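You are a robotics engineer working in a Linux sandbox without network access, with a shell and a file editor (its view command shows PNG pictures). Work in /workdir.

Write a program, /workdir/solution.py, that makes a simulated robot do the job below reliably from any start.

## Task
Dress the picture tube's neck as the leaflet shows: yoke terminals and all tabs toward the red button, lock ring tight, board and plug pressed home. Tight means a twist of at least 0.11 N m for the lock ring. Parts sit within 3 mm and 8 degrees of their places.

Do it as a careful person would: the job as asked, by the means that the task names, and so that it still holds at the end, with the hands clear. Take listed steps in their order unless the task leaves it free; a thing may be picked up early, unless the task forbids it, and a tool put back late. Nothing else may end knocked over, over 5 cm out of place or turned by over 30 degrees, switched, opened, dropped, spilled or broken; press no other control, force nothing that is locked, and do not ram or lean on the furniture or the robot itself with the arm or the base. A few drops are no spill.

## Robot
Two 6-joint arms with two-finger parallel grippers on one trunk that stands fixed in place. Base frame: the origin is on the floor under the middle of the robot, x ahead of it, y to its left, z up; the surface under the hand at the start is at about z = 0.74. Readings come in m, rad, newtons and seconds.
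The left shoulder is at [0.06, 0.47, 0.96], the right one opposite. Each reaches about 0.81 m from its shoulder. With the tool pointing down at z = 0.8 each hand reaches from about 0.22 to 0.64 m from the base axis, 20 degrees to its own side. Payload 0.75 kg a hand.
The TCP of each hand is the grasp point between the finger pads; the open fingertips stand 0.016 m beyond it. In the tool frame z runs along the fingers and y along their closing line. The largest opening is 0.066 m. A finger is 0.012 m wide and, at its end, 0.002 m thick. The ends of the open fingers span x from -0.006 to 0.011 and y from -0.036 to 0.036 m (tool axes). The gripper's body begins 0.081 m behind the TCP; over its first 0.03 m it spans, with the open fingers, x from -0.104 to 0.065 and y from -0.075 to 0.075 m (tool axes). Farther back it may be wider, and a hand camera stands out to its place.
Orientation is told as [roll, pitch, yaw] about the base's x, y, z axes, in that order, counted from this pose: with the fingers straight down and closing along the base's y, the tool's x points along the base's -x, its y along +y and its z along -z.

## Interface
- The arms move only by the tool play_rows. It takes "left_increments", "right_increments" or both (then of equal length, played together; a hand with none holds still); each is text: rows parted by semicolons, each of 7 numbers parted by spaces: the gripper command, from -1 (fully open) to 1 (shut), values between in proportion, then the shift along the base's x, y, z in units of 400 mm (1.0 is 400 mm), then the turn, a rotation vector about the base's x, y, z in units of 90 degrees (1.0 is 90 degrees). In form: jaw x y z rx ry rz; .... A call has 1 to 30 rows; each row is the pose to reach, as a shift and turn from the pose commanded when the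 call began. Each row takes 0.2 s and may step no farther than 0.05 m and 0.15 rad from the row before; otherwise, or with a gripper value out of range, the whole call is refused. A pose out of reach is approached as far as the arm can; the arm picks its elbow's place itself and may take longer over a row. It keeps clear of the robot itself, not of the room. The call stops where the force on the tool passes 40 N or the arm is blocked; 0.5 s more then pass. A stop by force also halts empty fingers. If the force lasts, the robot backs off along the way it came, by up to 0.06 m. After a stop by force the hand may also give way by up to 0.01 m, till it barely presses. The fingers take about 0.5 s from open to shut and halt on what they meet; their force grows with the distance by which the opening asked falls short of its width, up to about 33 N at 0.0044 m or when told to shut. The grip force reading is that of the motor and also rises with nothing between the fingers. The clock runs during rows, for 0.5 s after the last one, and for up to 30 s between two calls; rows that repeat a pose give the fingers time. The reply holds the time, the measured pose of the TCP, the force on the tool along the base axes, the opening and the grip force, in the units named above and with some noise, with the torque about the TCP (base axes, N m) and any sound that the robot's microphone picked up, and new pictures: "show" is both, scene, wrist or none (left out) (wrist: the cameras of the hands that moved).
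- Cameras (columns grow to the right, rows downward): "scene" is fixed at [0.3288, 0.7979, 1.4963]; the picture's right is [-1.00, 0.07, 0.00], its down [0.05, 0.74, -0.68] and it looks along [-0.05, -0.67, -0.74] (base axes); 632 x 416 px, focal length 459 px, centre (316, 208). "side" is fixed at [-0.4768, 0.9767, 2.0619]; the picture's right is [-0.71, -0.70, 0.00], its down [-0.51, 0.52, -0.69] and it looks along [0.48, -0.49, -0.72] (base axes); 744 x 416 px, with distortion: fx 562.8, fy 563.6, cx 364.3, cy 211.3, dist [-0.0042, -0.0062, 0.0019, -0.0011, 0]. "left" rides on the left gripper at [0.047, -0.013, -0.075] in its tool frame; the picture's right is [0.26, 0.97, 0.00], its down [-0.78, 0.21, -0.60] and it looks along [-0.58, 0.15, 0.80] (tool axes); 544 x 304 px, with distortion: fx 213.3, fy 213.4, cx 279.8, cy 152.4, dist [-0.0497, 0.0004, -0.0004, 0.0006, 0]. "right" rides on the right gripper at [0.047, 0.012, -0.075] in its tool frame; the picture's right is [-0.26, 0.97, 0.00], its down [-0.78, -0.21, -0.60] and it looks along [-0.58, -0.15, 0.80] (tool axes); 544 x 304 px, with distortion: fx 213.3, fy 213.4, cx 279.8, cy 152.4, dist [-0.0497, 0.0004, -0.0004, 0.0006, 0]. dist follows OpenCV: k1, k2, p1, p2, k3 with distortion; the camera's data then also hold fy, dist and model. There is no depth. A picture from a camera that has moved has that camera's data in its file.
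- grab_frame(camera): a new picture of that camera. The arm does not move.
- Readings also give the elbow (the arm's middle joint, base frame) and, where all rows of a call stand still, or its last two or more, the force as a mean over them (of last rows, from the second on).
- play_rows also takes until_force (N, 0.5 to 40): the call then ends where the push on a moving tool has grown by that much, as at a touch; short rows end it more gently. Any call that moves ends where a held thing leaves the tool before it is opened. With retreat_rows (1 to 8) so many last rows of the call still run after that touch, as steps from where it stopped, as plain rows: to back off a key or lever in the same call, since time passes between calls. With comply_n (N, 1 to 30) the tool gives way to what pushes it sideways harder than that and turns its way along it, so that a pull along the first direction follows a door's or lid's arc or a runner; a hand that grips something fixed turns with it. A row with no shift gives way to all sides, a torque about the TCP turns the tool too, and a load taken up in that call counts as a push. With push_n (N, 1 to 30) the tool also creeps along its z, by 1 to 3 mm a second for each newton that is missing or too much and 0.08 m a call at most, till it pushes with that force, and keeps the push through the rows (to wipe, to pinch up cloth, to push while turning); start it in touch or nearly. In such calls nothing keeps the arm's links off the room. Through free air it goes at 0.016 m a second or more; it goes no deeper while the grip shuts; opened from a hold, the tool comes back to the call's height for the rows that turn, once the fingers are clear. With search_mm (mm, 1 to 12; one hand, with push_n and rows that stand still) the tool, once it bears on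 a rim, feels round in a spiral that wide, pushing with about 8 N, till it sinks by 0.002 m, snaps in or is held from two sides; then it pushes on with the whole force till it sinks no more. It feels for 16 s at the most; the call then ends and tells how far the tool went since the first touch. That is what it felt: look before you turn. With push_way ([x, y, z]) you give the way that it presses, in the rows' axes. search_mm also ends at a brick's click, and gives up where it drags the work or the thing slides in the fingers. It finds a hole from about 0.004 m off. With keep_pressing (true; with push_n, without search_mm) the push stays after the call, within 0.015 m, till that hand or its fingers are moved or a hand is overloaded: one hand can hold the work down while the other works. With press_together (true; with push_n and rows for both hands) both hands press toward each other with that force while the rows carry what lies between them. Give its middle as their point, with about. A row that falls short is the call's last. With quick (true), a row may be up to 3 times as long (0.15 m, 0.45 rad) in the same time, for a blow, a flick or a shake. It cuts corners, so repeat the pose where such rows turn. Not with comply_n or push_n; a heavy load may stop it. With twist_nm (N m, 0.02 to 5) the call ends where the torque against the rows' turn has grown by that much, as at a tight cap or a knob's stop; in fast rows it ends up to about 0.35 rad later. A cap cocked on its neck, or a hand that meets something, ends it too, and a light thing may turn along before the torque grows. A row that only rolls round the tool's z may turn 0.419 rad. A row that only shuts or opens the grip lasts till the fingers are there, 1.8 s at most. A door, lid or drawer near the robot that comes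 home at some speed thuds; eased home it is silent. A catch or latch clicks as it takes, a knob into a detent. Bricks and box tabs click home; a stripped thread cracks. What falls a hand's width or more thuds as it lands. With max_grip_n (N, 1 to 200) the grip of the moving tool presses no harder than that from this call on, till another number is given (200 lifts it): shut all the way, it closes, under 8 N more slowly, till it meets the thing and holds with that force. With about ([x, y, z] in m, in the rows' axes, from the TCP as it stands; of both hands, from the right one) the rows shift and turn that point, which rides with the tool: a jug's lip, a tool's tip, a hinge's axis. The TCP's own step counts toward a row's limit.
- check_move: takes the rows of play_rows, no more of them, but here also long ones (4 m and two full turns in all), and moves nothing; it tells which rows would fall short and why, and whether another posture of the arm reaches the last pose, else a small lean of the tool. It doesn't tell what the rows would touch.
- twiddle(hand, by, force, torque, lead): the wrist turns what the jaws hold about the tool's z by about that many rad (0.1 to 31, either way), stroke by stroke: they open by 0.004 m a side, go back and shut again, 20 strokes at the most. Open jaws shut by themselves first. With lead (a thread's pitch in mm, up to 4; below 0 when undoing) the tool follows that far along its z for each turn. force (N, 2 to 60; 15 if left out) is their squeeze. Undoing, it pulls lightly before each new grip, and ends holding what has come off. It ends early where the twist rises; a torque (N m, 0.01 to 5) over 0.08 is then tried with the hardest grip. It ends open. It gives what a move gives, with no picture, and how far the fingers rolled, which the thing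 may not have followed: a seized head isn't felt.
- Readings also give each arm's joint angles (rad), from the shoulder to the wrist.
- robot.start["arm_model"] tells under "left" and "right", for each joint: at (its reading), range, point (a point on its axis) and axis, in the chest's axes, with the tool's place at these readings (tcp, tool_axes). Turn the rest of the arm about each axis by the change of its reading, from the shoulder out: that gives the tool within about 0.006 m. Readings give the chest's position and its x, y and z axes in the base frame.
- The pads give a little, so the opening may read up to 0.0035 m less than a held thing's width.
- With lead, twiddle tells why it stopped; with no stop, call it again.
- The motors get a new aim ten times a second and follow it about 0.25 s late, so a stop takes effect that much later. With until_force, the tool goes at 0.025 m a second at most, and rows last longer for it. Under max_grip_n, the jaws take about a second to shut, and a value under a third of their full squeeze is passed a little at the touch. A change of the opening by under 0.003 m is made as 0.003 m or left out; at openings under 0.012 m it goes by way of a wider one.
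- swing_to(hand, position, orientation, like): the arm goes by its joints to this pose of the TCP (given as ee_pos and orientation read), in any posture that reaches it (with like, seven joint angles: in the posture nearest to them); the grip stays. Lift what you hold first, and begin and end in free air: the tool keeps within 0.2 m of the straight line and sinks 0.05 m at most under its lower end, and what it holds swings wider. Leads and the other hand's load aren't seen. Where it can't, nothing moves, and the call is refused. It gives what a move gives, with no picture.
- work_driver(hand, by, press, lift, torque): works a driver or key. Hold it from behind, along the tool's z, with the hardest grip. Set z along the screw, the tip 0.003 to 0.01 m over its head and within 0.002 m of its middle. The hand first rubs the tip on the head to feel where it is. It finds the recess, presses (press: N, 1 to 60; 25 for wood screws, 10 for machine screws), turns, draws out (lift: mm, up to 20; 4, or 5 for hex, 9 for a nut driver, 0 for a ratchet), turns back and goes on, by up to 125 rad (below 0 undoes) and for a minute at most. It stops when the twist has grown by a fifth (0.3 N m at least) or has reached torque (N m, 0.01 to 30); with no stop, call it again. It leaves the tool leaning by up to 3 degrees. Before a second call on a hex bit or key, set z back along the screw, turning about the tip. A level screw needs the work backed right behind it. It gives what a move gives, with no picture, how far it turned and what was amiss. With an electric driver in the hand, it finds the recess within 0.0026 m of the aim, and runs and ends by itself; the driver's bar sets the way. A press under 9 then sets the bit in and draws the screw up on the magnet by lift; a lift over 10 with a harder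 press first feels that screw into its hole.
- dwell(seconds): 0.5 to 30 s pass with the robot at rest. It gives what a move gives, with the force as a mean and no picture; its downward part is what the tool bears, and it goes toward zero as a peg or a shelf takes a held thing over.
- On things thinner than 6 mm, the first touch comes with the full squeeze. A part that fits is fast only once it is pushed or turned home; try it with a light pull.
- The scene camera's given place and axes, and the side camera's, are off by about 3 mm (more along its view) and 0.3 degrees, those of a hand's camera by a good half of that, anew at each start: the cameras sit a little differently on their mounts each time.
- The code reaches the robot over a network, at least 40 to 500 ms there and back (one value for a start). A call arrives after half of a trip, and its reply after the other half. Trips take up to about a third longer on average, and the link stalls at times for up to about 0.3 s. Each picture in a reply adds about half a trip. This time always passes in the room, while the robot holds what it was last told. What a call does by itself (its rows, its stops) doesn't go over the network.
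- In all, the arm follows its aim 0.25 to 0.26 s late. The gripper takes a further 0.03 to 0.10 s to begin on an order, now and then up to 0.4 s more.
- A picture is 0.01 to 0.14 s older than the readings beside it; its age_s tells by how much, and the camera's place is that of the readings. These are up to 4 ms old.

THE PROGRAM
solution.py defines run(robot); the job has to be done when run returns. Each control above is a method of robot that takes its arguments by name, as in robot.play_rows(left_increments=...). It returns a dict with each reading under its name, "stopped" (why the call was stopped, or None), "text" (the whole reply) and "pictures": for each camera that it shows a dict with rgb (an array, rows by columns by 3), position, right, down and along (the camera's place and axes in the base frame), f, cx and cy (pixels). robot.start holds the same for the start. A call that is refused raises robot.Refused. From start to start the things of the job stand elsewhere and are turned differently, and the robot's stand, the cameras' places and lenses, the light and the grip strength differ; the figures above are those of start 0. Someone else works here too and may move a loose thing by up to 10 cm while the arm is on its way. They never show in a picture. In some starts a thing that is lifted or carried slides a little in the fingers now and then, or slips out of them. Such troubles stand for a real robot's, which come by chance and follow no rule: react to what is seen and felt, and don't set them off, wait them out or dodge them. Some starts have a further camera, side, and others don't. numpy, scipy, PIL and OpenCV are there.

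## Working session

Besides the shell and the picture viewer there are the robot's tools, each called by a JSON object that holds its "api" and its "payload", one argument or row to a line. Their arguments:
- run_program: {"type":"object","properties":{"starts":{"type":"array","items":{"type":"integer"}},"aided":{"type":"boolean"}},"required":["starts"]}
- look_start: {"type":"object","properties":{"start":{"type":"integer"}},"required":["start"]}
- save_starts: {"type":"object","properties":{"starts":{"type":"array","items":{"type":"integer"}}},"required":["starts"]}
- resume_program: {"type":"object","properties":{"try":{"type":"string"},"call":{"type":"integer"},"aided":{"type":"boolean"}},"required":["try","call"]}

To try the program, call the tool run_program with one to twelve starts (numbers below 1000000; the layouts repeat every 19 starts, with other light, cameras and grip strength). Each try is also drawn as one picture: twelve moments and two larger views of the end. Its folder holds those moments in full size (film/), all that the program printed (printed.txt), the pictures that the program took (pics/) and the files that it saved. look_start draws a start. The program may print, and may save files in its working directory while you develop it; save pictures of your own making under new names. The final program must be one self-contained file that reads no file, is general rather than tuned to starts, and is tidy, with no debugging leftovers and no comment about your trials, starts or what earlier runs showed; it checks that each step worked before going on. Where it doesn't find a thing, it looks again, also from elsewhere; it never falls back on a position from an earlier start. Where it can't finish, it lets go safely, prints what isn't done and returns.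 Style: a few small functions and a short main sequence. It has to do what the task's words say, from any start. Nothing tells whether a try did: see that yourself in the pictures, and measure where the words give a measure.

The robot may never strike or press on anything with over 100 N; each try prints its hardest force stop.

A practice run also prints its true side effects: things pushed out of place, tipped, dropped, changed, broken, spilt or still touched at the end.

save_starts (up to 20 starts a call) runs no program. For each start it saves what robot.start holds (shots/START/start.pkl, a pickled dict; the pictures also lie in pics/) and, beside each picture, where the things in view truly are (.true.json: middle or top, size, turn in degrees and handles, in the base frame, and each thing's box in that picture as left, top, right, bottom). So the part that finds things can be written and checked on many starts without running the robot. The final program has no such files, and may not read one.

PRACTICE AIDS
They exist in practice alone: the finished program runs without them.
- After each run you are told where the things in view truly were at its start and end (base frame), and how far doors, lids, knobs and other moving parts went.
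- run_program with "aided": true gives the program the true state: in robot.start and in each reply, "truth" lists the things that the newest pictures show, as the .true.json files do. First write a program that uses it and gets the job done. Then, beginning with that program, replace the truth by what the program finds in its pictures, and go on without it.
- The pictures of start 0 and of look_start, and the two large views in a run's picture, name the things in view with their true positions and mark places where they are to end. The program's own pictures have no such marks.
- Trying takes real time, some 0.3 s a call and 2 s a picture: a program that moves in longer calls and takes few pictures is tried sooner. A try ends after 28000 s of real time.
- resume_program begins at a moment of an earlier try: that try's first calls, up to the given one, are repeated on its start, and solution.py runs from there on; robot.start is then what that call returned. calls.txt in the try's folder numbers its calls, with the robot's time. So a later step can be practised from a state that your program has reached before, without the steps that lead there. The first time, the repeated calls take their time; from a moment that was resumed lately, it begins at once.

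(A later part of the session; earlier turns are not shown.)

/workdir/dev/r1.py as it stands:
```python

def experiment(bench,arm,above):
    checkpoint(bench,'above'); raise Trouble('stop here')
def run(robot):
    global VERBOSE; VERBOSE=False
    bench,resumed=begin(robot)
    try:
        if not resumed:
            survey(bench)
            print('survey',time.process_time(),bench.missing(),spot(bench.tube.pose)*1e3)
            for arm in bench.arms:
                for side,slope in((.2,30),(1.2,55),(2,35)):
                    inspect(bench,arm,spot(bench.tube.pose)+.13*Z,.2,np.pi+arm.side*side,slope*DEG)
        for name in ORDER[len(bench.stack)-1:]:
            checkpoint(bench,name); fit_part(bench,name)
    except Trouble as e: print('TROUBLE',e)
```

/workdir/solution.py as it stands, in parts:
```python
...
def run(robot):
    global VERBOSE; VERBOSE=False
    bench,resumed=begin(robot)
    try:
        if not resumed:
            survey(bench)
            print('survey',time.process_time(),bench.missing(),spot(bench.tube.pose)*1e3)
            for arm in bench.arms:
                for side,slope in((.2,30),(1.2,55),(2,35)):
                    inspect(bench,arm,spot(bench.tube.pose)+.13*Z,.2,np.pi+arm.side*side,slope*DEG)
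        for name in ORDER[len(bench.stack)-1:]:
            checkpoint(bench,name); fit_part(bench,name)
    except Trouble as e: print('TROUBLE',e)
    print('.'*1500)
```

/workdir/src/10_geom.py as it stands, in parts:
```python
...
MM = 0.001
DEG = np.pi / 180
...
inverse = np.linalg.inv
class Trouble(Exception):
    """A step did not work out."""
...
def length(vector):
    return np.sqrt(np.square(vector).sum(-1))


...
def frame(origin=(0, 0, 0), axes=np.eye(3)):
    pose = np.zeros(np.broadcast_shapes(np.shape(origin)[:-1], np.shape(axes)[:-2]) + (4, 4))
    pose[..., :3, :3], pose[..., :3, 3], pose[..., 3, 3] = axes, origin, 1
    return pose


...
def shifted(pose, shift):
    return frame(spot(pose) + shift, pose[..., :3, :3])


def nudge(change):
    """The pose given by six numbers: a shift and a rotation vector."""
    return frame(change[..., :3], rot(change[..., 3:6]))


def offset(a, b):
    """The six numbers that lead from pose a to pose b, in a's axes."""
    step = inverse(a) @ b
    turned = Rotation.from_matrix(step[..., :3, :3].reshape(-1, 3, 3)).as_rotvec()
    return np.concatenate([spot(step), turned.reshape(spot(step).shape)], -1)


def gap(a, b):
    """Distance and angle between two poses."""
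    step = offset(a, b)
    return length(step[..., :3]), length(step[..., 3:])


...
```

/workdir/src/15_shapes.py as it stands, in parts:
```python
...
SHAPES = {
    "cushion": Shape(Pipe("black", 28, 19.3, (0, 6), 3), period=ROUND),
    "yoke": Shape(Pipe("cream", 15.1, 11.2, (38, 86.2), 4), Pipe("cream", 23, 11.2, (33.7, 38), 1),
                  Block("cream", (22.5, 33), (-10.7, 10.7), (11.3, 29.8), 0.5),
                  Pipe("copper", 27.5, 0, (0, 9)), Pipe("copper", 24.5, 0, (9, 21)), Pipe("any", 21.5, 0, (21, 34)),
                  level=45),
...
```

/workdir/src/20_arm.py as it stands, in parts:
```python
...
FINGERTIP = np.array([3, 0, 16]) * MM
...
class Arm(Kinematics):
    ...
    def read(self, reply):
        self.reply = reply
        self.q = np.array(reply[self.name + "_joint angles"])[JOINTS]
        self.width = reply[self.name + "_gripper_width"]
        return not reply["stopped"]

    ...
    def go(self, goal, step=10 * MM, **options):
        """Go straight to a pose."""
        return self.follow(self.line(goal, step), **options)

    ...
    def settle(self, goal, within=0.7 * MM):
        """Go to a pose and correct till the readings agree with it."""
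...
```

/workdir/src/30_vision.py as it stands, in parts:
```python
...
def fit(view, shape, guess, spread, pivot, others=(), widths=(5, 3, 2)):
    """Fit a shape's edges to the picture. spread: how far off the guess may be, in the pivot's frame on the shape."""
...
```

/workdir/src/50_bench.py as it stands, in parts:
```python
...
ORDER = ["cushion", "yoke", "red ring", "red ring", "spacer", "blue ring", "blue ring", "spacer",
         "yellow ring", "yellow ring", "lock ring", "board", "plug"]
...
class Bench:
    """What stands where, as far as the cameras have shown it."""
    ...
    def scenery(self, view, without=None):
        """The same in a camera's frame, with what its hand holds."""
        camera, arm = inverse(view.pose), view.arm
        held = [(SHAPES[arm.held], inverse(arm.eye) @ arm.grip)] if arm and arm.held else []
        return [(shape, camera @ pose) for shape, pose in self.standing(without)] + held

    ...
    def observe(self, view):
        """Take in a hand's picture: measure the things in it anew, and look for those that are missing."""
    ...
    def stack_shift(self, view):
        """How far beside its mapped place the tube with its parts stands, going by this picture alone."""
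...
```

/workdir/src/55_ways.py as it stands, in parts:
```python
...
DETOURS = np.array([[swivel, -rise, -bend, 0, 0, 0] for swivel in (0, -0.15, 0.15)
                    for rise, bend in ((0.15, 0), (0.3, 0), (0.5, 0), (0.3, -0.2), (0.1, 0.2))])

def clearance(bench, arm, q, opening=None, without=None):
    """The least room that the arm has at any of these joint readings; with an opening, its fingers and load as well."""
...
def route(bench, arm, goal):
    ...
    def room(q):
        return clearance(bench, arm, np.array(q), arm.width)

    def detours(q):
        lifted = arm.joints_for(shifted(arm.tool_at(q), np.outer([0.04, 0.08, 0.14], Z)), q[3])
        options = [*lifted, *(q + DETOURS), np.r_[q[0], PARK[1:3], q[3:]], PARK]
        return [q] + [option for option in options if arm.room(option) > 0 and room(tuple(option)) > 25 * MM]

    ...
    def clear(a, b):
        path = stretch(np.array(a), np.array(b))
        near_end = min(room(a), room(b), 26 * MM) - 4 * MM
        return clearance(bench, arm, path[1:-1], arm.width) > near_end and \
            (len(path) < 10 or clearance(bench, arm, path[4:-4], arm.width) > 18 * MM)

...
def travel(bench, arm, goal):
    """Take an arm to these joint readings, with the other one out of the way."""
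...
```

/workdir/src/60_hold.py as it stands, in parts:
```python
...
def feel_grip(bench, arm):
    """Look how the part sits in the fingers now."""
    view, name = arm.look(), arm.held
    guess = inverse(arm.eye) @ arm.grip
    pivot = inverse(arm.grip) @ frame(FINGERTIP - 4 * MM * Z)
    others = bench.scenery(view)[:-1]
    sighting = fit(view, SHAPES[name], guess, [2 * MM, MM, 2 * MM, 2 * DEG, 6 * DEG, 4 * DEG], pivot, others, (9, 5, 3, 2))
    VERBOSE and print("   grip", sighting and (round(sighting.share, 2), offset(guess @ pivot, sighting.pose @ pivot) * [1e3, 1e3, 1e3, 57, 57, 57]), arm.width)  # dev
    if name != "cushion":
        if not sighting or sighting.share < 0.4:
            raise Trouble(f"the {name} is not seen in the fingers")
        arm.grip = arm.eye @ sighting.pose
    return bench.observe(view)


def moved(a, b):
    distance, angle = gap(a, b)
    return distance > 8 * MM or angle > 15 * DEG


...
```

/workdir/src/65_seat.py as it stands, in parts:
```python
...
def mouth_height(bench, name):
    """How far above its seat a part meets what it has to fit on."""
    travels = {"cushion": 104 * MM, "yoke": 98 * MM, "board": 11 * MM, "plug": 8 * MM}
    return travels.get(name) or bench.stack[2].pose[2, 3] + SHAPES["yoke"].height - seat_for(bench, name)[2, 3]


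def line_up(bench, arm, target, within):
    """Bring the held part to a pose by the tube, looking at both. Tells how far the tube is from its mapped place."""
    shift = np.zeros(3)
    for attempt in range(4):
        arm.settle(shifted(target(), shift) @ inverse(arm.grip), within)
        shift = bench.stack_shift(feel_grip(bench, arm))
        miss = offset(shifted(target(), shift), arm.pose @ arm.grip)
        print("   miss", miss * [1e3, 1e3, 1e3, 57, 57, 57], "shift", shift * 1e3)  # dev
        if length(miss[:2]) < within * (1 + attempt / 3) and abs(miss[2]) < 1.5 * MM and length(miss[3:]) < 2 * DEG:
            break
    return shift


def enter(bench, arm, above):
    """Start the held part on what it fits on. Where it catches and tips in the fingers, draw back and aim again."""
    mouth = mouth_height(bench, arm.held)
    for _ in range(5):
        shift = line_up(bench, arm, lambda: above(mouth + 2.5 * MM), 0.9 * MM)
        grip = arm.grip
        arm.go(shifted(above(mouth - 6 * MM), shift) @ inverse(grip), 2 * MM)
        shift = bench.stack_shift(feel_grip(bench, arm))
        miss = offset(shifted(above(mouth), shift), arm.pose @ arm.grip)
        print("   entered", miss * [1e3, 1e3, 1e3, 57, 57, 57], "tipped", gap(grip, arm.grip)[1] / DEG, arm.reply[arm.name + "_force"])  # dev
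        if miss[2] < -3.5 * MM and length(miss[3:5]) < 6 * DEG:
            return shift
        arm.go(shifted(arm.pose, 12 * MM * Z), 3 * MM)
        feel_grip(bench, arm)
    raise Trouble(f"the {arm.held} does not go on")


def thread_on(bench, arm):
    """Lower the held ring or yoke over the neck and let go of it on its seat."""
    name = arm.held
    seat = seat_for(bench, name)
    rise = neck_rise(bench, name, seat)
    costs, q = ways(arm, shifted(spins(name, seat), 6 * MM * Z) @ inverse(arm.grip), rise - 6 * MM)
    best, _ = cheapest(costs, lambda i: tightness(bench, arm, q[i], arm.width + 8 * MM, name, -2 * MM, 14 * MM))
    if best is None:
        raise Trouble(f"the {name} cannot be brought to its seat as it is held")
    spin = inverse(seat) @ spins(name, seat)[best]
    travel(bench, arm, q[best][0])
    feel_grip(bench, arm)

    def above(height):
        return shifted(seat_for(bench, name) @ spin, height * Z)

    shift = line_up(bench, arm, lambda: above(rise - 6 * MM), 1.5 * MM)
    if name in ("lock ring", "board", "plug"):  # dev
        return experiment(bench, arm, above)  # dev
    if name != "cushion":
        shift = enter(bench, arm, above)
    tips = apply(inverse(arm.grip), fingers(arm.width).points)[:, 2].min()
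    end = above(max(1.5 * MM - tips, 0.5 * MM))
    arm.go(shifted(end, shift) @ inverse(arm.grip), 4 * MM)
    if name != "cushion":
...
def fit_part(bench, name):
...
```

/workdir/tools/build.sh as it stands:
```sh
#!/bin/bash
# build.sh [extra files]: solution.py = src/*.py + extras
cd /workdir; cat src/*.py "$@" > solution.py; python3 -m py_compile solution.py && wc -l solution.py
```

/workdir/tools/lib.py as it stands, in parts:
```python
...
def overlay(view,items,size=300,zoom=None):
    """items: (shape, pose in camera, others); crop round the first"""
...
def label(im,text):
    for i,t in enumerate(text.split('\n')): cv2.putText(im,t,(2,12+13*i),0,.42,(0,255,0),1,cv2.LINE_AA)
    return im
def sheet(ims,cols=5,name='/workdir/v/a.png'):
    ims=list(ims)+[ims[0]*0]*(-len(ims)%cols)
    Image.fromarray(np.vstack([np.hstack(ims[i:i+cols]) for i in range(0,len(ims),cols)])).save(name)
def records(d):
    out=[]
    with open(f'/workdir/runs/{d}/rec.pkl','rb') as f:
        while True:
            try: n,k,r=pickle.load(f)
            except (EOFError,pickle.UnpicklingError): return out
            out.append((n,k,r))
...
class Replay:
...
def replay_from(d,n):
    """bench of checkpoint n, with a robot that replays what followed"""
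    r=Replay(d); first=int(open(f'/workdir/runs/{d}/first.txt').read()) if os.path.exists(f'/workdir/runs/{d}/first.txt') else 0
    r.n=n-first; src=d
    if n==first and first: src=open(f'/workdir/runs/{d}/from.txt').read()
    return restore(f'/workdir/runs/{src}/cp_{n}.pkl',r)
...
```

```bash
cd /workdir; sed -i "s/    print('.'\*1500)//" dev/r1.py; cut -c1-220 runs/025_start4/printed.txt; python3 - <<'E'
import sys; sys.path.insert(0,'tools')
from lib import *
R=records('025_start1')
for n,k,r in R[-4:]:
    print(n,{a:np.round(b,3) if isinstance(b,list) else str(b)[:30] for a,b in k.items()}, r if isinstance(r,str) else (r.get('left_joint angles'),r.get('left_ee_pos'),r.get('clock')))
E
```

```text
survey 14.741139404 [] [373.52 199.69 748.01]
== checkpoint 56 cushion cpu 18
cushion left cost 0.6980518341670032 lean 40.00000000007162 True [ 0.04  0.47  2.27  0.62  0.97 -2.78] 20.290910224 67.7
   mark [-0.23  0.2  -0.02  0.49  0.34 -9.64] True 0.7386934673366834
   mark [-0.3   0.1   0.02  0.03 -0.08 -9.09] True 0.6160337552742616
   width 0.0484 0.056 1.6
   miss [ 0.    0.76  2.18  0.07 -0.03 -0.04] shift [-0.14 -0.09 -0.16]
   miss [-0.57  0.01  1.13  0.09  0.06  0.02] shift [-0.12 -0.16 -0.38]
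   down [-1.31  0.51  0.6   0.16  0.27 -0.03] -0.0053113803788930585 [-0.7, 0.6, -0.7]
   seated [ 0.  0.  0. -0.  0. -0.] []
   seated [ 0.  0.  0. -0.  0. -0.] []
== checkpoint 87 yoke cpu 26
yoke left cost 0.0004938271604938274 lean 8.00000000048857 True [ 0.1   0.25  2.08  0.14  0.72 -1.08] 28.400305794 132.1
   mark [ 0.05 -0.06  1.66 -0.08  0.02 -0.03] True 0.9833333333333333
   mark [ 0.09 -0.03  0.07  0.04  0.03 -0.02] True 0.9784172661870504
   width 0.0288 0.03 29.1
   miss [ 0.3   0.11  0.54 -0.2  -0.05  0.06] shift [ 0.22  0.47 -0.71]
   miss [-0.17  0.19  1.62  0.11  0.01 -0.01] shift [-0.37  0.12 -0.89]
   miss [ 0.62  0.99 -0.14  0.16 -0.   -0.03] shift [ 0.8   0.44 -0.74]
   entered [ 1.26  0.2  -5.75  0.01 -0.2   0.06] tipped 0.07159032664759796 [-3.0, 3.1, -4.6]
   down [ 0.16  0.23  0.56 -0.23 -1.01  0.01] 0.06491281028445789 [-0.2, 0.1, -0.4]
   seated [-0.02  0.02  0.62  0.15  0.11 -0.05] [np.float64(0.9345794392523364)]
   seated [-0.08 -0.01  0.23 -0.01  0.91 -0.68] [np.float64(0.9345794392523364), np.float64(0.9014084507042254)]
== checkpoint 123 red ring cpu 34
red ring left cost 0.0004938271604938274 lean 8.00000000048857 True [ 0.19  0.22  2.49 -0.12  0.55  2.84] 37.958083188 188.1
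   mark [-0.1   0.03 -0.42  0.44 -0.16  0.07] True 0.9662921348314607
   mark [-0.11 -0.04 -0.02 -0.   -0.02  0.11] True 0.9669811320754716
   width 0.0437 0.046 28.9
   miss [-1.7   1.11  1.15  0.11  0.16 -0.24] shift [-0.18  0.31  0.17]
   miss [ 2.16 -0.76  0.58 -0.31 -0.14  0.26] shift [0.41 0.47 0.16]
   miss [-0.57 -0.76 -0.74  0.04  0.1  -0.03] shift [-0.13  0.33  0.17]
   miss [ 0.78 -0.41 -0.13 -0.03 -0.27 -0.08] shift [0.02 0.27 0.18]
   entered [-0.19  1.   -6.72  1.33  2.97  0.81] tipped 3.502271556907825 [-0.5, 0.1, -1.2]
   down [ 0.02 -0.74 -0.81  1.07  0.48  0.09] -0.0032854741733672095 [0.4, 0.5, -1.4]
   seated [ 0.16 -0.29 -0.42  2.38  1.53 -1.97] [np.float64(0.8201438848920863)]
   seated [ 0.26 -0.26 -0.09  1.61  1.57 -2.26] [np.float64(0.8201438848920863), np.float64(0.7719298245614035)]
== checkpoint 161 red ring cpu 42
red ring left cost 0.24969207287075904 lean 24.000000000140716 True [ 1.13  1.1   0.8  -0.21  0.85  0.4 ] 44.222086464 246.7
   reset plug 0.53 13.252702345745227 79.9999999999149
   mark [-0.08  0.23 -0.37  0.12  0.6   0.16] True 0.8595505617977528
   reset plug 0.61 3.3942416940456677 39.99999999999054
   mark [ 0.06  0.3  -0.03  0.01  0.04  0.05] True 0.8529411764705882
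   width 0.045 0.046 29.7
   miss [-1.62  0.62  0.88 -0.23  0.17  0.  ] shift [-0.07  0.08  0.01]
   miss [-0.66  0.45  0.54 -0.03  0.25 -0.17] shift [0.09 0.15 0.05]
   miss [-0.54  0.4   0.8   0.16  0.27 -0.16] shift [-0.21  0.11 -0.05]
   entered [ 1.22 -1.03 -6.63  0.15  0.38  0.36] tipped 1.0147620755649567 [-1.9, 1.6, -2.6]
   down [ 1.84 -1.54  0.19 -1.39 -0.12 -0.43] -0.005215340515448599 [-0.2, -0.5, -3.0]
   seated [ 0.44 -0.11 -0.71  0.73  1.86 -0.55] [np.float64(0.8571428571428571)]
   seated [ 0.59 -0.17 -0.57  1.02  1.65 -0.62] [np.float64(0.8571428571428571), np.float64(0.9574468085106383)]
== checkpoint 205 spacer cpu 50
spacer left cost 0.0004938271604938274 lean 8.00000000048857 True [-0.06  0.36  2.21 -0.24  0.63  2.18] 54.692529592 311.8
   mark [-0.32 -0.65  0.98  0.88 -0.33 -1.21] False 0.8947368421052632
   mark [-0.28 -0.63  0.81  0.78 -0.2  -1.19] True 0.8190954773869347
   width 0.0434 0.042 28.6
   miss [-2.05  0.55 -1.15  0.29 -0.63  0.17] shift [-0.2   0.32  0.93]
   miss [-0.53 -0.08  0.31 -0.08  0.56 -0.01] shift [-0.24  0.31  0.71]
   miss [-0.13 -0.03  1.03 -4.68 -2.63  0.31] shift [-0.22 -0.03  0.36]
   miss [-0.87  0.7  -0.8   1.37  0.59  0.18] shift [-0.06  0.16  0.13]
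   entered [-0.77  1.71 -3.31 -8.68 -7.05  1.77] tipped 11.848105895254987 [0.4, 0.0, 3.4]
   miss [-0.14  2.27 -1.45  1.46  0.46 -0.03] shift [-0.27  0.69  0.71]
   miss [ 0.35 -1.78  2.01 -5.25 -3.5   0.72] shift [-0.18  0.68  0.49]
TROUBLE the spacer is not seen in the fingers
............................................................................................................................................................................................................................
play_rows {'left_increments': '-0.454545 -0.002357 0.009205 0'} ([0.36, 0.199, 0.0, 2.59, -1.009, -0.387, 0.482], [0.3398, 0.297, 0.801], 116.9)
grab_frame {'camera': 'left'} (None, None, None)
swing_to {'hand': 'left', 'position': array([0.43, 0.26, 0.91]), 'orientation': array([ 0.33, -0.91, -1.18]), 'like': array([ 0.36,  0.07,  0.  ,  2.38, -1.  , -0.39,  0.47])} ([0.363, 0.096, 0.0, 2.389, -1.012, -0.387, 0.478], [0.4256, 0.262, 0.8933], 119.7)
swing_to {'hand': 'left', 'position': array([0.47, 0.17, 1.05]), 'orientation': array([ 0.14, -0.8 , -1.54]), 'like': array([ 0.4 ,  0.21,  0.  ,  1.54,  0.78,  1.  , -1.39])} it found no way there; nothing moved
```

```bash
cd /workdir; cat > tools/fg.py <<'E'
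"""fg.py run checkpoint: replay fit_part and draw each in-hand fit"""
from lib import *
VERBOSE=False
d,n=sys.argv[1],int(sys.argv[2]); b=replay_from(d,n); ims=[]
_fg=feel_grip
def feel_grip(bench,arm):
    look=arm.look; V=[]
    arm.look=lambda: (V.append(look()),V[-1])[1]
    try: return _fg(bench,arm)
    finally:
        del arm.look
        if V:
            v=V[0]; sc=bench.scenery(v); ims.append(label(overlay(v,[(*sc[-1],sc[:-1])],380),str(bench.robot.n)))
def experiment(*a): raise Trouble('x')
try: fit_part(b,ORDER[len(b.stack)-1])
except (Trouble,Replay.End) as e: print('end',e)
sheet(ims[-12:],4)
E
cd tools; python3 fg.py 025_start4 205 | tail -3
```

```text
   miss [ 0.35 -1.78  2.01 -5.25 -3.5   0.72] shift [-0.18  0.68  0.49]
   grip (np.float64(0.32), array([ 0.4 , -0.13, -0.08, -0.01, -0.6 , -0.06])) 0.04
end the spacer is not seen in the fingersTraceback (most recent call last):
  File "/workdir/tools/fg.py", line 17, in <module>
    sheet(ims[-12:],4)
    ~~~~~^^^^^^^^^^^^^
  File "/workdir/tools/lib.py", line 39, in sheet
    ims=list(ims)+[ims[0]*0]*(-len(ims)%cols)
                   ~~~^^^
IndexError: list index out of range
```

View /workdir/v/a.png

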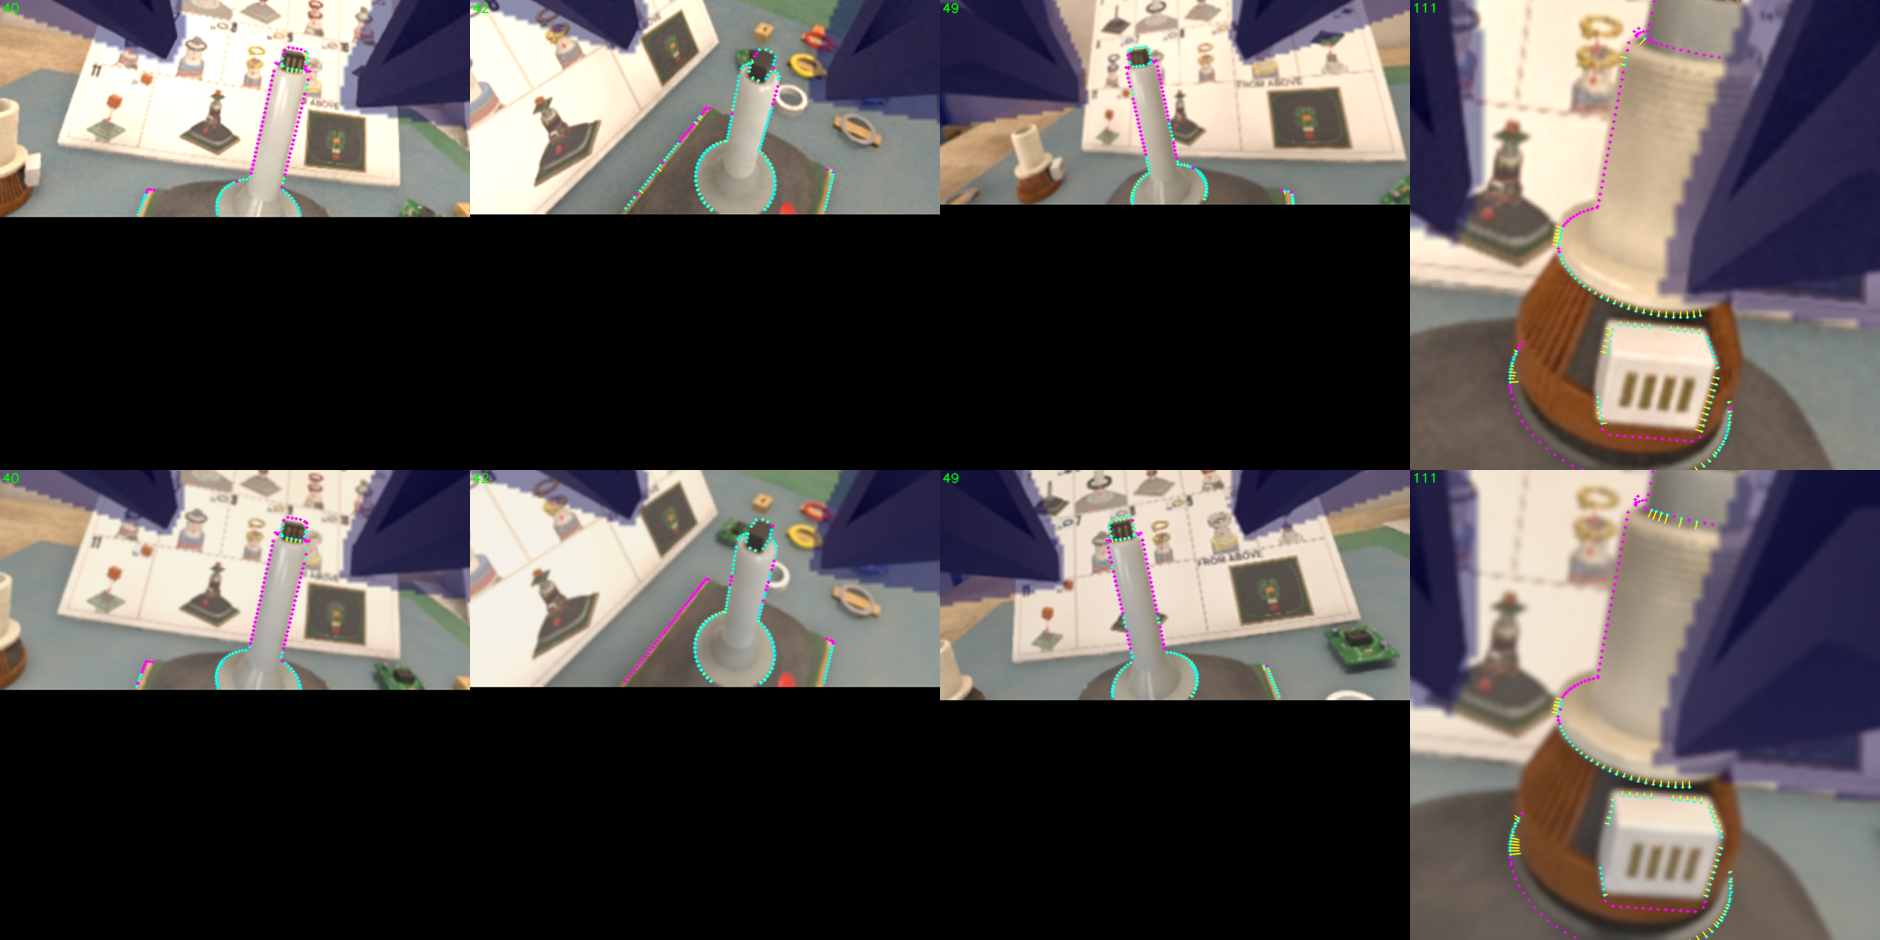

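```bash
cd /workdir/tools; python3 - <<'E'
s=open('fg.py').read()
s=s.replace('VERBOSE=False','import lib; lib.VERBOSE=False').replace("try: fit_part","lib.feel_grip=feel_grip; lib.experiment=experiment\ntry: fit_part")
open('fg.py','w').write(s)
E
python3 fg.py 025_start4 205 | tail -1
```

```text
end the spacer is not seen in the fingers
```

View /workdir/v/a.png

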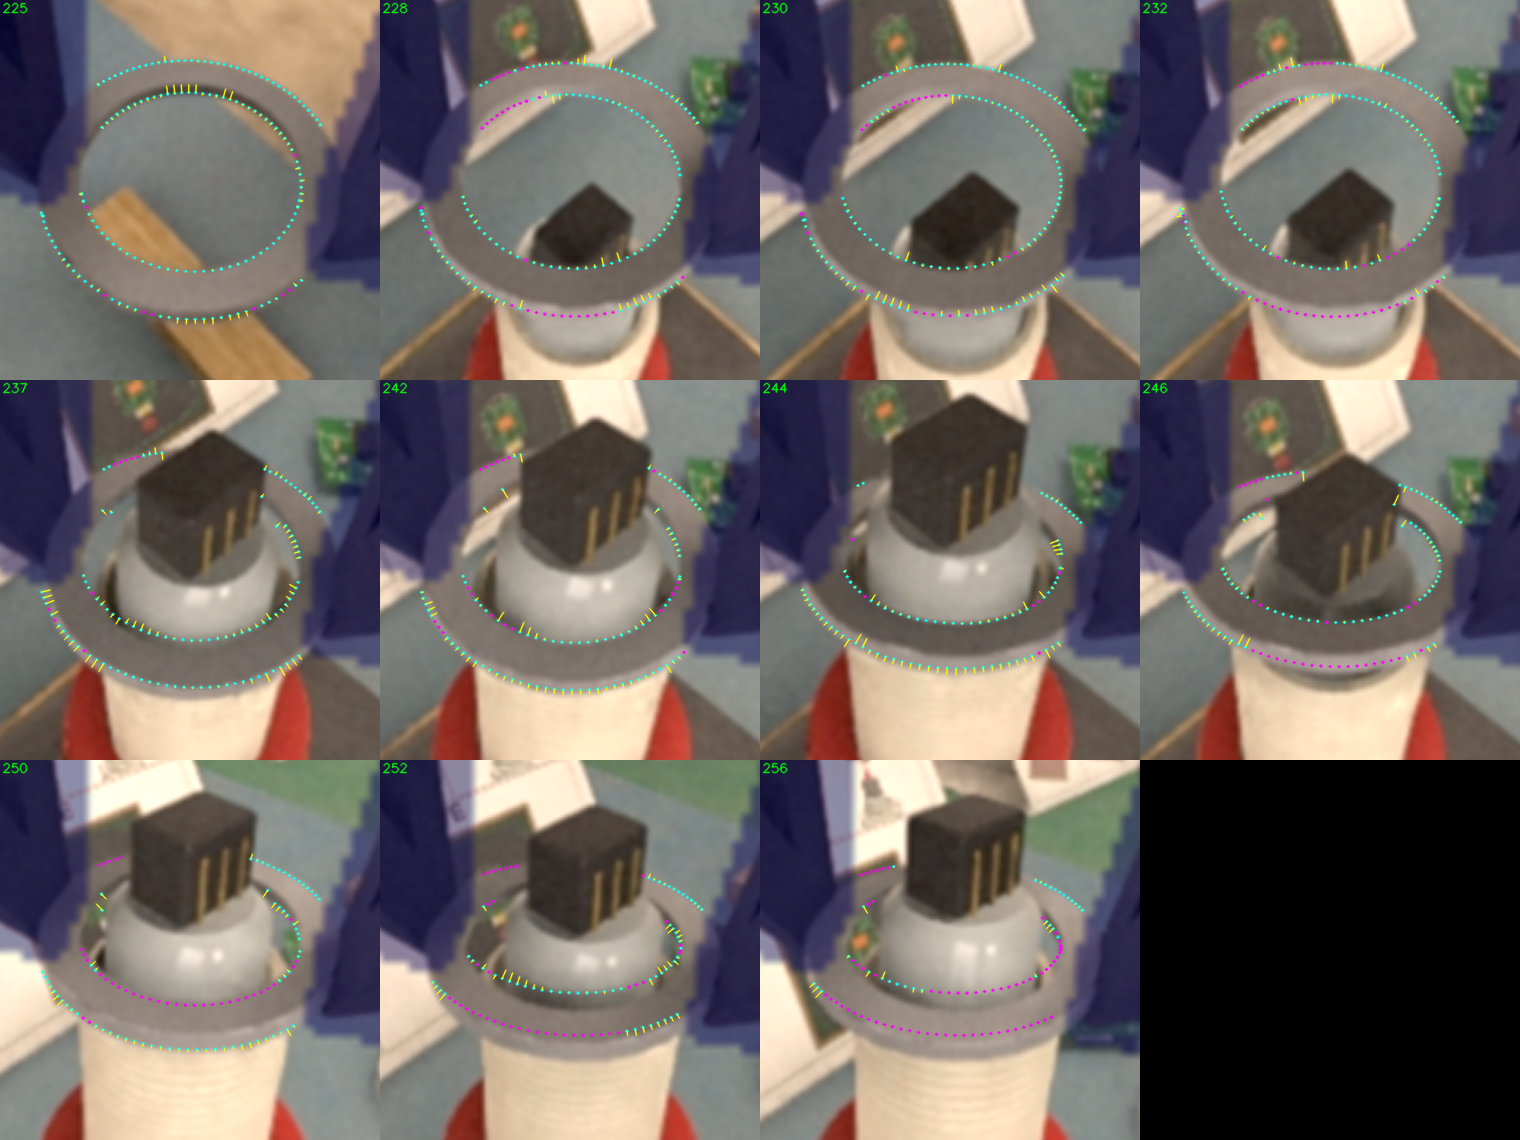

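```bash
cd /workdir; python3 - <<'E'
p='src/60_hold.py'; s=open(p).read()
a=s.index('def feel_grip'); b=s.index('def moved')
s=s[:a]+'''SLIP = np.array([1.5 * MM, 0.5 * MM, 1.5 * MM, 1.2 * DEG, 6 * DEG, 3 * DEG])
SLIPS = [np.array([x * MM, 0, z * MM, 0, tip * DEG, 0])
         for x, z in ((0, 0), (5, 0), (-5, 0), (0, 5), (0, -5)) for tip in (0, -14, 14)]


def grip_seen(bench, view, slip=np.zeros(6), widths=(2, 2)):
    """How well the held part is seen where it would be after such a slip, and its pose in the tool frame."""
    arm = view.arm
    pads = frame(FINGERTIP - 4 * MM * Z)
    guess = inverse(arm.eye) @ pads @ nudge(slip) @ inverse(pads) @ arm.grip
    sighting = fit(view, SHAPES[arm.held], guess, SLIP, inverse(arm.grip) @ pads, bench.scenery(view)[:-1], widths)
    return (sighting.share, arm.eye @ sighting.pose) if sighting else (0.0, arm.grip)


def feel_grip(bench, arm):
    """Look how the part sits in the fingers now, with nothing in front of it."""
    view = arm.look()
    if arm.held != "cushion":
        fits = [grip_seen(bench, view)]
        for slip in SLIPS:
            if max(share for share, _ in fits) < 0.7:
                share, grip = grip_seen(bench, view, slip, (6, 4, 2, 2))
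                fits.append((share - 0.05, grip))
        share, grip = max(fits, key=lambda found: found[0])
        print("   grip", len(fits), round(share, 2), offset(inverse(arm.grip), inverse(grip)) * [1e3, 1e3, 1e3, 57, 57, 57], arm.width)  # dev
        if share < 0.4:
            raise Trouble(f"the {arm.held} is not seen in the fingers")
        arm.grip = grip
    return bench.observe(view)


'''+s[b:]
open(p,'w').write(s)

p='src/65_seat.py'; s=open(p).read()
a=s.index('def line_up'); b=s.index('def thread_on')
s=s[:a]+'''def line_up(bench, arm, target, within, look):
    """Bring the held part to a pose by the tube, looking at both. Tells how far the tube is from its mapped place."""
    shift = np.zeros(3)
    for attempt in range(4):
        arm.settle(shifted(target(), shift) @ inverse(arm.grip), within)
        shift = bench.stack_shift(look(bench, arm))
        miss = offset(shifted(target(), shift), arm.pose @ arm.grip)
        print("   miss", miss * [1e3, 1e3, 1e3, 57, 57, 57], "shift", shift * 1e3)  # dev
        if length(miss[:2]) < within * (1 + attempt / 3) and abs(miss[2]) < 1.5 * MM and length(miss[3:]) < 2 * DEG:
            break
    return shift


def glance(bench, arm):
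    return bench.observe(arm.look())


def enter(bench, arm, above, clear):
    """Start the held part on what it fits on. Where it catches and tips in the fingers, draw back and aim again."""
    mouth = mouth_height(bench, arm.held)
    for _ in range(5):
        shift = line_up(bench, arm, lambda: above(mouth + 2.5 * MM), 0.9 * MM, glance)
        arm.go(shifted(above(mouth - 6 * MM), shift) @ inverse(arm.grip), 2 * MM)
        view = glance(bench, arm)
        share, grip = grip_seen(bench, view, widths=(3, 2))
        miss = offset(shifted(above(mouth), bench.stack_shift(view)), arm.pose @ grip)
        print("   entered", miss * [1e3, 1e3, 1e3, 57, 57, 57], "share", round(share, 2), "tipped", gap(grip, arm.grip)[1] / DEG, arm.reply[arm.name + "_force"])  # dev
        if share > 0.35 and miss[2] < -3.5 * MM and length(miss[3:5]) < 6 * DEG:
            return shift
        arm.go(shifted(arm.pose, (clear - mouth + 6 * MM) * Z), 3 * MM)
        line_up(bench, arm, lambda: above(clear), 1.5 * MM, feel_grip)
    raise Trouble(f"the {arm.held} does not go on")


'''+s[b:]
s=s.replace("above(rise - 6 * MM), 1.5 * MM)","above(rise - 6 * MM), 1.5 * MM, feel_grip)").replace("enter(bench, arm, above)\n    tips","enter(bench, arm, above, rise - 6 * MM)\n    tips")
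s=s.replace('''    if name != "cushion":
        feel_grip(bench, arm)
''','')
s=s.replace('''    travel(bench, arm, q[best][0])
    feel_grip(bench, arm)
''','''    travel(bench, arm, q[best][0])
''')
open(p,'w').write(s)

p='src/55_ways.py'; s=open(p).read()
s=s.replace('''        near_end = min(room(a), room(b), 26 * MM) - 4 * MM
''','''        if a[4] * b[4] < 0:
            return clearance(bench, arm, path, arm.width) > 70 * MM
        near_end = min(room(a), room(b), 26 * MM) - 4 * MM
''')
s=s.replace("for rise, bend in ((0.15, 0), (0.3, 0), (0.5, 0), (0.3, -0.2), (0.1, 0.2))])","for rise, bend in ((0.15, 0), (0.3, 0), (0.5, 0), (0.3, -0.2), (0.5, -0.4), (0.1, 0.2))])")
s=s.replace("np.outer([0.04, 0.08, 0.14], Z)","np.outer([0.04, 0.08, 0.14, 0.2], Z)")
open(p,'w').write(s)
E
tools/build.sh dev/rec.py dev/r1.py; echo "025_start4 205" > dev/resume.txt
```

```text
1451 solution.py
```

{"api": "resume_program", "payload": {
  "try": "025_start4",
  "call": 205
}}

```text
start 4: the program ran to its end; ended at 616 s after 197 calls; force stops 0; side effects: pt ring5 is still touched; picture: runs/026_start4/film.png
truly, at the start (base frame, m): rubber cushion middle [0.285, 0.36, 0.759], turned -90.0 degrees; deflection yoke middle [0.426, 0.416, 0.791], turned 31.0 degrees; magnet ring middle [0.365, -0.11, 0.758], turned -90.0 degrees; magnet ring middle [0.29, 0.44, 0.758], turned 90.0 degrees; spacer ring middle [0.37, 0.515, 0.757], turned -90.0 degrees; magnet ring middle [0.28, -0.035, 0.758], turned -90.0 degrees; magnet ring middle [0.28, 0.515, 0.758], turned -90.0 degrees; spacer ring middle [0.285, 0.04, 0.757], turned -90.0 degrees; magnet ring middle [0.29, -0.11, 0.758], turned 90.0 degrees; magnet ring middle [0.365, -0.035, 0.758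], turned -90.0 degrees; lock ring middle [0.37, 0.04, 0.754], turned -90.0 degrees; neck board middle [0.437, 0.005, 0.76], turned 132.0 degrees; spark gap plug middle [0.38, -0.143, 0.754], turned -82.0 degrees; picture tube middle [0.375, 0.2, 0.841], turned -90.0 degrees; tube job board middle [0.44, 0.2, 0.752], turned -90.0 degrees; tube leaflet middle [0.601, 0.2, 0.881], turned -90.0 degrees
truly, at the end (base frame, m): rubber cushion middle [0.37, 0.206, 0.821], turned -155.0 degrees; deflection yoke middle [0.369, 0.207, 0.867], turned -121.0 degrees; magnet ring middle [0.368, 0.209, 0.868], turned -124.0 degrees; magnet ring middle [0.367, 0.209, 0.864], turned -121.0 degrees; spacer ring middle [0.372, 0.206, 0.871], turned 56.0 degrees; magnet ring middle [0.367, 0.208, 0.875], turned -124.0 degrees; magnet ring middle [0.367, 0.208, 0.879], turned -124.0 degrees; spacer ring middle [0.369, 0.2, 0.949], turned 76.0 degrees; magnet ring middle [0.29, -0.11, 0.758], turned 90.0 degrees; magnet ring middle [0.365, -0.035, 0.758], turned -90.0 degrees; lock ring middle [0.37, 0.04, 0.754], turned -90.0 degrees; neck board middle [0.437, 0.005, 0.76], turned 132.0 degrees; spark gap plug middle [0.38, -0.143, 0.754], turned -82.0 degrees; picture tube middle [0.371, 0.206, 0.841], turned -111.0 degrees; tube job board middle [0.44, 0.2, 0.752], turned -90.0 degrees; tube leaflet middle [0.601, 0.2, 0.881], turned -90.0 degrees
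.37  0.99] [np.float64(0.9682539682539683), np.float64(0.8428571428571429)]
== checkpoint 316 spacer cpu 25
spacer left cost 0.0004938271604938274 lean 8.00000000048857 True [ 1.08  0.8   1.35  0.04  1.11 -2.73] 27.544814648 484.3
   mark [-0.01 -0.03 -0.42 -0.08  0.14 -1.04] True 0.9735099337748344
   mark [ 0.08  0.   -0.05  0.03 -0.02 -5.33] True 0.9441340782122905
   width 0.0406 0.042 29.0
   grip 1 0.94 [ 0.88  0.41  0.73  1.92 -2.86 -2.05] 0.0406
   grip 1 0.75 [-0.29  0.05  1.24 -0.49 -1.39  0.79] 0.0406
   miss [-0.42  0.92  1.83 -0.07 -1.37  0.49] shift [-0.2   0.22  0.16]
   grip 16 0.67 [-0.04 -0.01  0.31 -0.16 -0.08  0.26] 0.0406
   miss [ 0.84 -0.75  0.09 -0.06 -0.36  0.25] shift [-0.17  0.29  0.06]
   miss [ 0.63  1.11  0.98  0.2  -0.07 -0.01] shift [0.09 0.23 0.32]
   miss [ 1.45 -1.04 -1.03 -0.28 -0.08 -0.19] shift [0.55 0.18 0.3 ]
   miss [-0.54 -0.75  0.22 -0.27 -0.08 -0.16] shift [0.2  0.3  0.25]
   entered [-0.51  1.52 -3.35 -4.33 -8.78  0.38] share 0.63 tipped 10.031027383512306 [-2.1, 0.2, -0.2]
   grip 16 0.62 [  2.73   0.12  -1.69   1.15 -11.9   -2.64] 0.0406
   miss [-2.15  0.8  -0.2  -7.05 -9.32 -2.54] shift [-0.02  0.19  0.31]
   grip 16 0.58 [-0.49  0.24  0.98  0.27 -0.73 -0.57] 0.0406
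   miss [ 1.57 -0.18  1.1  -0.55 -0.72 -0.25] shift [-0.02  0.04  0.11]
   miss [-0.37  0.05 -1.24 -0.18 -0.01  0.08] shift [0.15 0.32 0.35]
   entered [ 2.48 -0.37 -4.01 -1.02 -8.44  3.01] share 0.32 tipped 9.104431335618559 [-0.9, 0.0, -0.4]
   grip 16 0.63 [  1.69   0.42  -0.17   0.54 -12.97  -1.84] 0.0403
   miss [  1.12  -0.83  -0.14  -7.1  -10.91  -2.32] shift [-0.19  0.12 -0.05]
   grip 1 0.81 [-0.13  0.01  0.06  0.02 -0.2  -0.09] 0.0403
   miss [ 1.02 -0.24 -0.12 -0.33 -0.18 -0.33] shift [ 0.22 -0.06  0.26]
   miss [ 0.06 -0.14 -0.44 -0.01 -0.1   0.1 ] shift [ 0.12  0.06 -0.02]
   entered [ 0.43  0.83 -3.28  1.34 -3.89  1.95] share 0.1 tipped 4.95850010278899 [-2.2, 0.3, 0.3]
   grip 2 0.78 [  1.27   0.3   -0.17   0.41 -13.75  -1.57] 0.0403
   miss [  1.34  -0.16   0.87  -7.21 -11.18  -2.95] shift [-0.18  0.09  0.08]
   grip 1 0.84 [-0.58  0.14  0.87  0.06 -0.43  0.36] 0.0403
   miss [ 0.2  -0.64  1.14  0.19 -0.47  0.3 ] shift [-0.29  0.11 -0.16]
   miss [ 0.52  0.79  0.33  0.38  0.1  -0.25] shift [-0.2  -0.12  0.12]
   miss [ 0.46  0.18  0.5  -0.11 -0.07  0.23] shift [-0.3   0.15 -0.19]
   entered [-1.85  1.09 -2.58  0.16  0.46 -0.3 ] share 0.0 tipped 2.3653453748576592e-15 [-3.2, 1.6, 4.5]
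TROUBLE the left arm does not get to its place
```

```bash
cd /workdir; cut -c1-200 runs/026_start4/printed.txt
```

```text
== checkpoint 205 spacer cpu 0
spacer left cost 0.0004938271604938274 lean 8.00000000048857 True [-0.06  0.36  2.21 -0.24  0.63  2.18] 5.773076748 311.8
   mark [-0.38 -0.82  1.02  0.83 -0.16 -1.11] False 0.9064327485380117
   mark [-0.36 -0.78  0.99  0.72 -0.03 -0.99] True 0.8960396039603961
   width 0.0418 0.042 29.1
   grip 2 0.83 [-3.67 -0.65  1.11 -1.28 -1.44  1.  ] 0.0397
   grip 16 0.64 [-0.58 -0.06  0.94 -0.48 -1.49  0.97] 0.0397
   miss [-0.52 -0.38  0.74 -0.83 -1.05  0.87] shift [-0.19  0.49  0.9 ]
   miss [ 0.68 -0.09  0.23 -0.12 -0.13 -0.09] shift [-0.05 -0.02  0.28]
   entered [ 0.79  0.15 -6.93 -3.58 -2.32  0.7 ] share 0.82 tipped 4.153938463606651 [-1.4, 2.2, -0.7]
   down [ 0.   -0.28 -0.88  0.09  0.1   0.04] -0.007701276013027 [0.7, -2.0, -1.3]
   seated [-0.25  0.04 -0.48  1.56 -0.95  0.07] [np.float64(0.8888888888888888)]
   seated [-0.26  0.12 -1.02  1.95 -0.57  1.01] [np.float64(0.8888888888888888), np.float64(0.9259259259259259)]
== checkpoint 237 blue ring cpu 11
blue ring left cost 0.0004938271604938274 lean 8.00000000048857 True [ 1.12  1.    0.95  0.1   1.25 -2.1 ] 14.690448487 369.1
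   mark [ 0.06  0.37 -0.78 -0.17  0.85 -0.01] True 0.9234972677595629
   mark [-0.04  0.27 -0.01 -0.03  0.08 -0.12] True 0.8893805309734514
   width 0.0434 0.046 28.7
   grip 1 0.99 [ 0.02  0.16  0.72  1.11 -0.95  0.21] 0.0434
   grip 1 0.9 [ 0.07 -0.01 -0.04 -0.14  0.61 -0.45] 0.0434
   miss [ 2.01 -0.32 -0.94 -0.16 -0.79 -0.29] shift [0.49 0.11 0.48]
   grip 1 0.9 [-0.02 -0.03  0.23 -0.09 -0.16 -0.07] 0.0434
   miss [-1.08  0.99 -0.69  0.1   0.21 -0.24] shift [0.42 0.04 0.24]
   miss [-0.52  0.3  -0.75 -0.01  0.12  0.03] shift [0.39 0.07 0.64]
   entered [ 0.47  0.09 -6.42  0.28  0.28 -0.07] share 0.84 tipped 0.38442199299713753 [2.9, -1.7, 0.3]
   down [-1.08  0.09 -0.03  0.05  0.17  0.15] -0.006081805774432158 [0.7, -1.4, 0.9]
   seated [ 0.28  0.01  0.52  0.3  -1.96  0.33] [np.float64(0.9389312977099237)]
   seated [ 0.36  0.02  0.39  0.4  -2.32  0.45] [np.float64(0.9389312977099237), np.float64(0.9223300970873787)]
== checkpoint 271 blue ring cpu 19
blue ring left cost 0.043480343922677515 lean 8.00000000048857 True [-0.25  0.22  2.49  0.11  0.54 -2.75] 21.295164993 420.6
   mark [-0.12  0.28  0.15 -0.02  1.08 -0.65] False 0.8877005347593583
   mark [-0.23  0.34  0.35 -0.27  1.17 -0.74] True 0.84
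   width 0.045 0.046 29.1
   grip 1 0.95 [-0.66  0.18  0.65  0.75  0.54 -0.49] 0.045
   grip 1 0.88 [ 0.03 -0.13 -0.19 -0.3  -0.   -0.13] 0.045
   miss [-0.5   0.98  0.31 -0.12  0.15 -0.27] shift [0.24 0.06 0.24]
   miss [ 1.33  0.49  0.32 -0.17  0.04 -0.17] shift [0.23 0.2  0.13]
   miss [ 0.41  0.03 -0.33  0.27 -0.14  0.29] shift [-0.   -0.14  0.17]
   entered [-0.44  0.8  -2.   -0.86  1.05  0.62] share 0.86 tipped 1.6035526583746398 [1.1, -0.6, 1.5]
   grip 1 0.9 [ 0.01  0.01 -0.03  0.14  0.02 -0.02] 0.045
   miss [ 0.78  0.07 -1.89  0.   -0.2   0.04] shift [ 0.5  -0.01  0.49]
   grip 1 0.9 [-0.04  0.03  0.18 -0.11 -0.31  0.2 ] 0.045
   miss [-1.45 -0.01  1.29 -0.38  0.35  0.04] shift [0.3  0.09 0.16]
   miss [ 0.79  0.07  0.15 -0.21 -0.17 -0.11] shift [-0.14 -0.24  0.35]
   entered [-0.23  0.33 -5.37  0.48  0.91  1.23] share 0.93 tipped 1.612548720038235 [3.5, -2.1, -0.2]
   down [ 0.4  -0.22 -0.85 -0.07 -0.2  -0.05] -0.005168644951817153 [-0.1, 0.6, -0.8]
   seated [ 0.15  0.19  0.75  1.02 -0.2   0.99] [np.float64(0.9682539682539683)]
   seated [ 0.07  0.25  0.72  1.12 -0.37  0.99] [np.float64(0.9682539682539683), np.float64(0.8428571428571429)]
== checkpoint 316 spacer cpu 25
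spacer left cost 0.0004938271604938274 lean 8.00000000048857 True [ 1.08  0.8   1.35  0.04  1.11 -2.73] 27.544814648 484.3
   mark [-0.01 -0.03 -0.42 -0.08  0.14 -1.04] True 0.9735099337748344
   mark [ 0.08  0.   -0.05  0.03 -0.02 -5.33] True 0.9441340782122905
   width 0.0406 0.042 29.0
   grip 1 0.94 [ 0.88  0.41  0.73  1.92 -2.86 -2.05] 0.0406
   grip 1 0.75 [-0.29  0.05  1.24 -0.49 -1.39  0.79] 0.0406
   miss [-0.42  0.92  1.83 -0.07 -1.37  0.49] shift [-0.2   0.22  0.16]
   grip 16 0.67 [-0.04 -0.01  0.31 -0.16 -0.08  0.26] 0.0406
   miss [ 0.84 -0.75  0.09 -0.06 -0.36  0.25] shift [-0.17  0.29  0.06]
   miss [ 0.63  1.11  0.98  0.2  -0.07 -0.01] shift [0.09 0.23 0.32]
   miss [ 1.45 -1.04 -1.03 -0.28 -0.08 -0.19] shift [0.55 0.18 0.3 ]
   miss [-0.54 -0.75  0.22 -0.27 -0.08 -0.16] shift [0.2  0.3  0.25]
   entered [-0.51  1.52 -3.35 -4.33 -8.78  0.38] share 0.63 tipped 10.031027383512306 [-2.1, 0.2, -0.2]
   grip 16 0.62 [  2.73   0.12  -1.69   1.15 -11.9   -2.64] 0.0406
   miss [-2.15  0.8  -0.2  -7.05 -9.32 -2.54] shift [-0.02  0.19  0.31]
   grip 16 0.58 [-0.49  0.24  0.98  0.27 -0.73 -0.57] 0.0406
   miss [ 1.57 -0.18  1.1  -0.55 -0.72 -0.25] shift [-0.02  0.04  0.11]
   miss [-0.37  0.05 -1.24 -0.18 -0.01  0.08] shift [0.15 0.32 0.35]
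   entered [ 2.48 -0.37 -4.01 -1.02 -8.44  3.01] share 0.32 tipped 9.104431335618559 [-0.9, 0.0, -0.4]
   grip 16 0.63 [  1.69   0.42  -0.17   0.54 -12.97  -1.84] 0.0403
   miss [  1.12  -0.83  -0.14  -7.1  -10.91  -2.32] shift [-0.19  0.12 -0.05]
   grip 1 0.81 [-0.13  0.01  0.06  0.02 -0.2  -0.09] 0.0403
   miss [ 1.02 -0.24 -0.12 -0.33 -0.18 -0.33] shift [ 0.22 -0.06  0.26]
   miss [ 0.06 -0.14 -0.44 -0.01 -0.1   0.1 ] shift [ 0.12  0.06 -0.02]
   entered [ 0.43  0.83 -3.28  1.34 -3.89  1.95] share 0.1 tipped 4.95850010278899 [-2.2, 0.3, 0.3]
   grip 2 0.78 [  1.27   0.3   -0.17   0.41 -13.75  -1.57] 0.0403
   miss [  1.34  -0.16   0.87  -7.21 -11.18  -2.95] shift [-0.18  0.09  0.08]
   grip 1 0.84 [-0.58  0.14  0.87  0.06 -0.43  0.36] 0.0403
   miss [ 0.2  -0.64  1.14  0.19 -0.47  0.3 ] shift [-0.29  0.11 -0.16]
   miss [ 0.52  0.79  0.33  0.38  0.1  -0.25] shift [-0.2  -0.12  0.12]
   miss [ 0.46  0.18  0.5  -0.11 -0.07  0.23] shift [-0.3   0.15 -0.19]
   entered [-1.85  1.09 -2.58  0.16  0.46 -0.3 ] share 0.0 tipped 2.3653453748576592e-15 [-3.2, 1.6, 4.5]
TROUBLE the left arm does not get to its place
```

```bash
cd /workdir/tools; cat > fg.py <<'E'
"""fg.py run checkpoint [first]: replay fit_part and draw each picture with a held part"""
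from lib import *
import lib; lib.VERBOSE=False
d,n=sys.argv[1],int(sys.argv[2]); b=replay_from(d,n); ims=[]
_ob=Bench.observe
def observe(bench,v):
    r=_ob(bench,v)
    if v.arm.held:
        sc=bench.scenery(v); y=bench.stack[min(2,len(bench.stack)-1)]
        ims.append(label(overlay(v,[(*sc[-1],sc[:-1]),(y.shape,inverse(v.pose)@y.pose,bench.scenery(v,y))],380),str(bench.robot.n)))
    return r
Bench.observe=observe
def experiment(*a): raise Trouble('x')
lib.experiment=experiment
try: fit_part(b,ORDER[len(b.stack)-1])
except (Trouble,Replay.End) as e: print('end',e)
i=int(sys.argv[3]) if len(sys.argv)>3 else 0
print(len(ims)); sheet(ims[i:i+12],4)
E
python3 fg.py 026_start4 316 2| tail -2
```

```text
end the left arm does not get to its place
20
```

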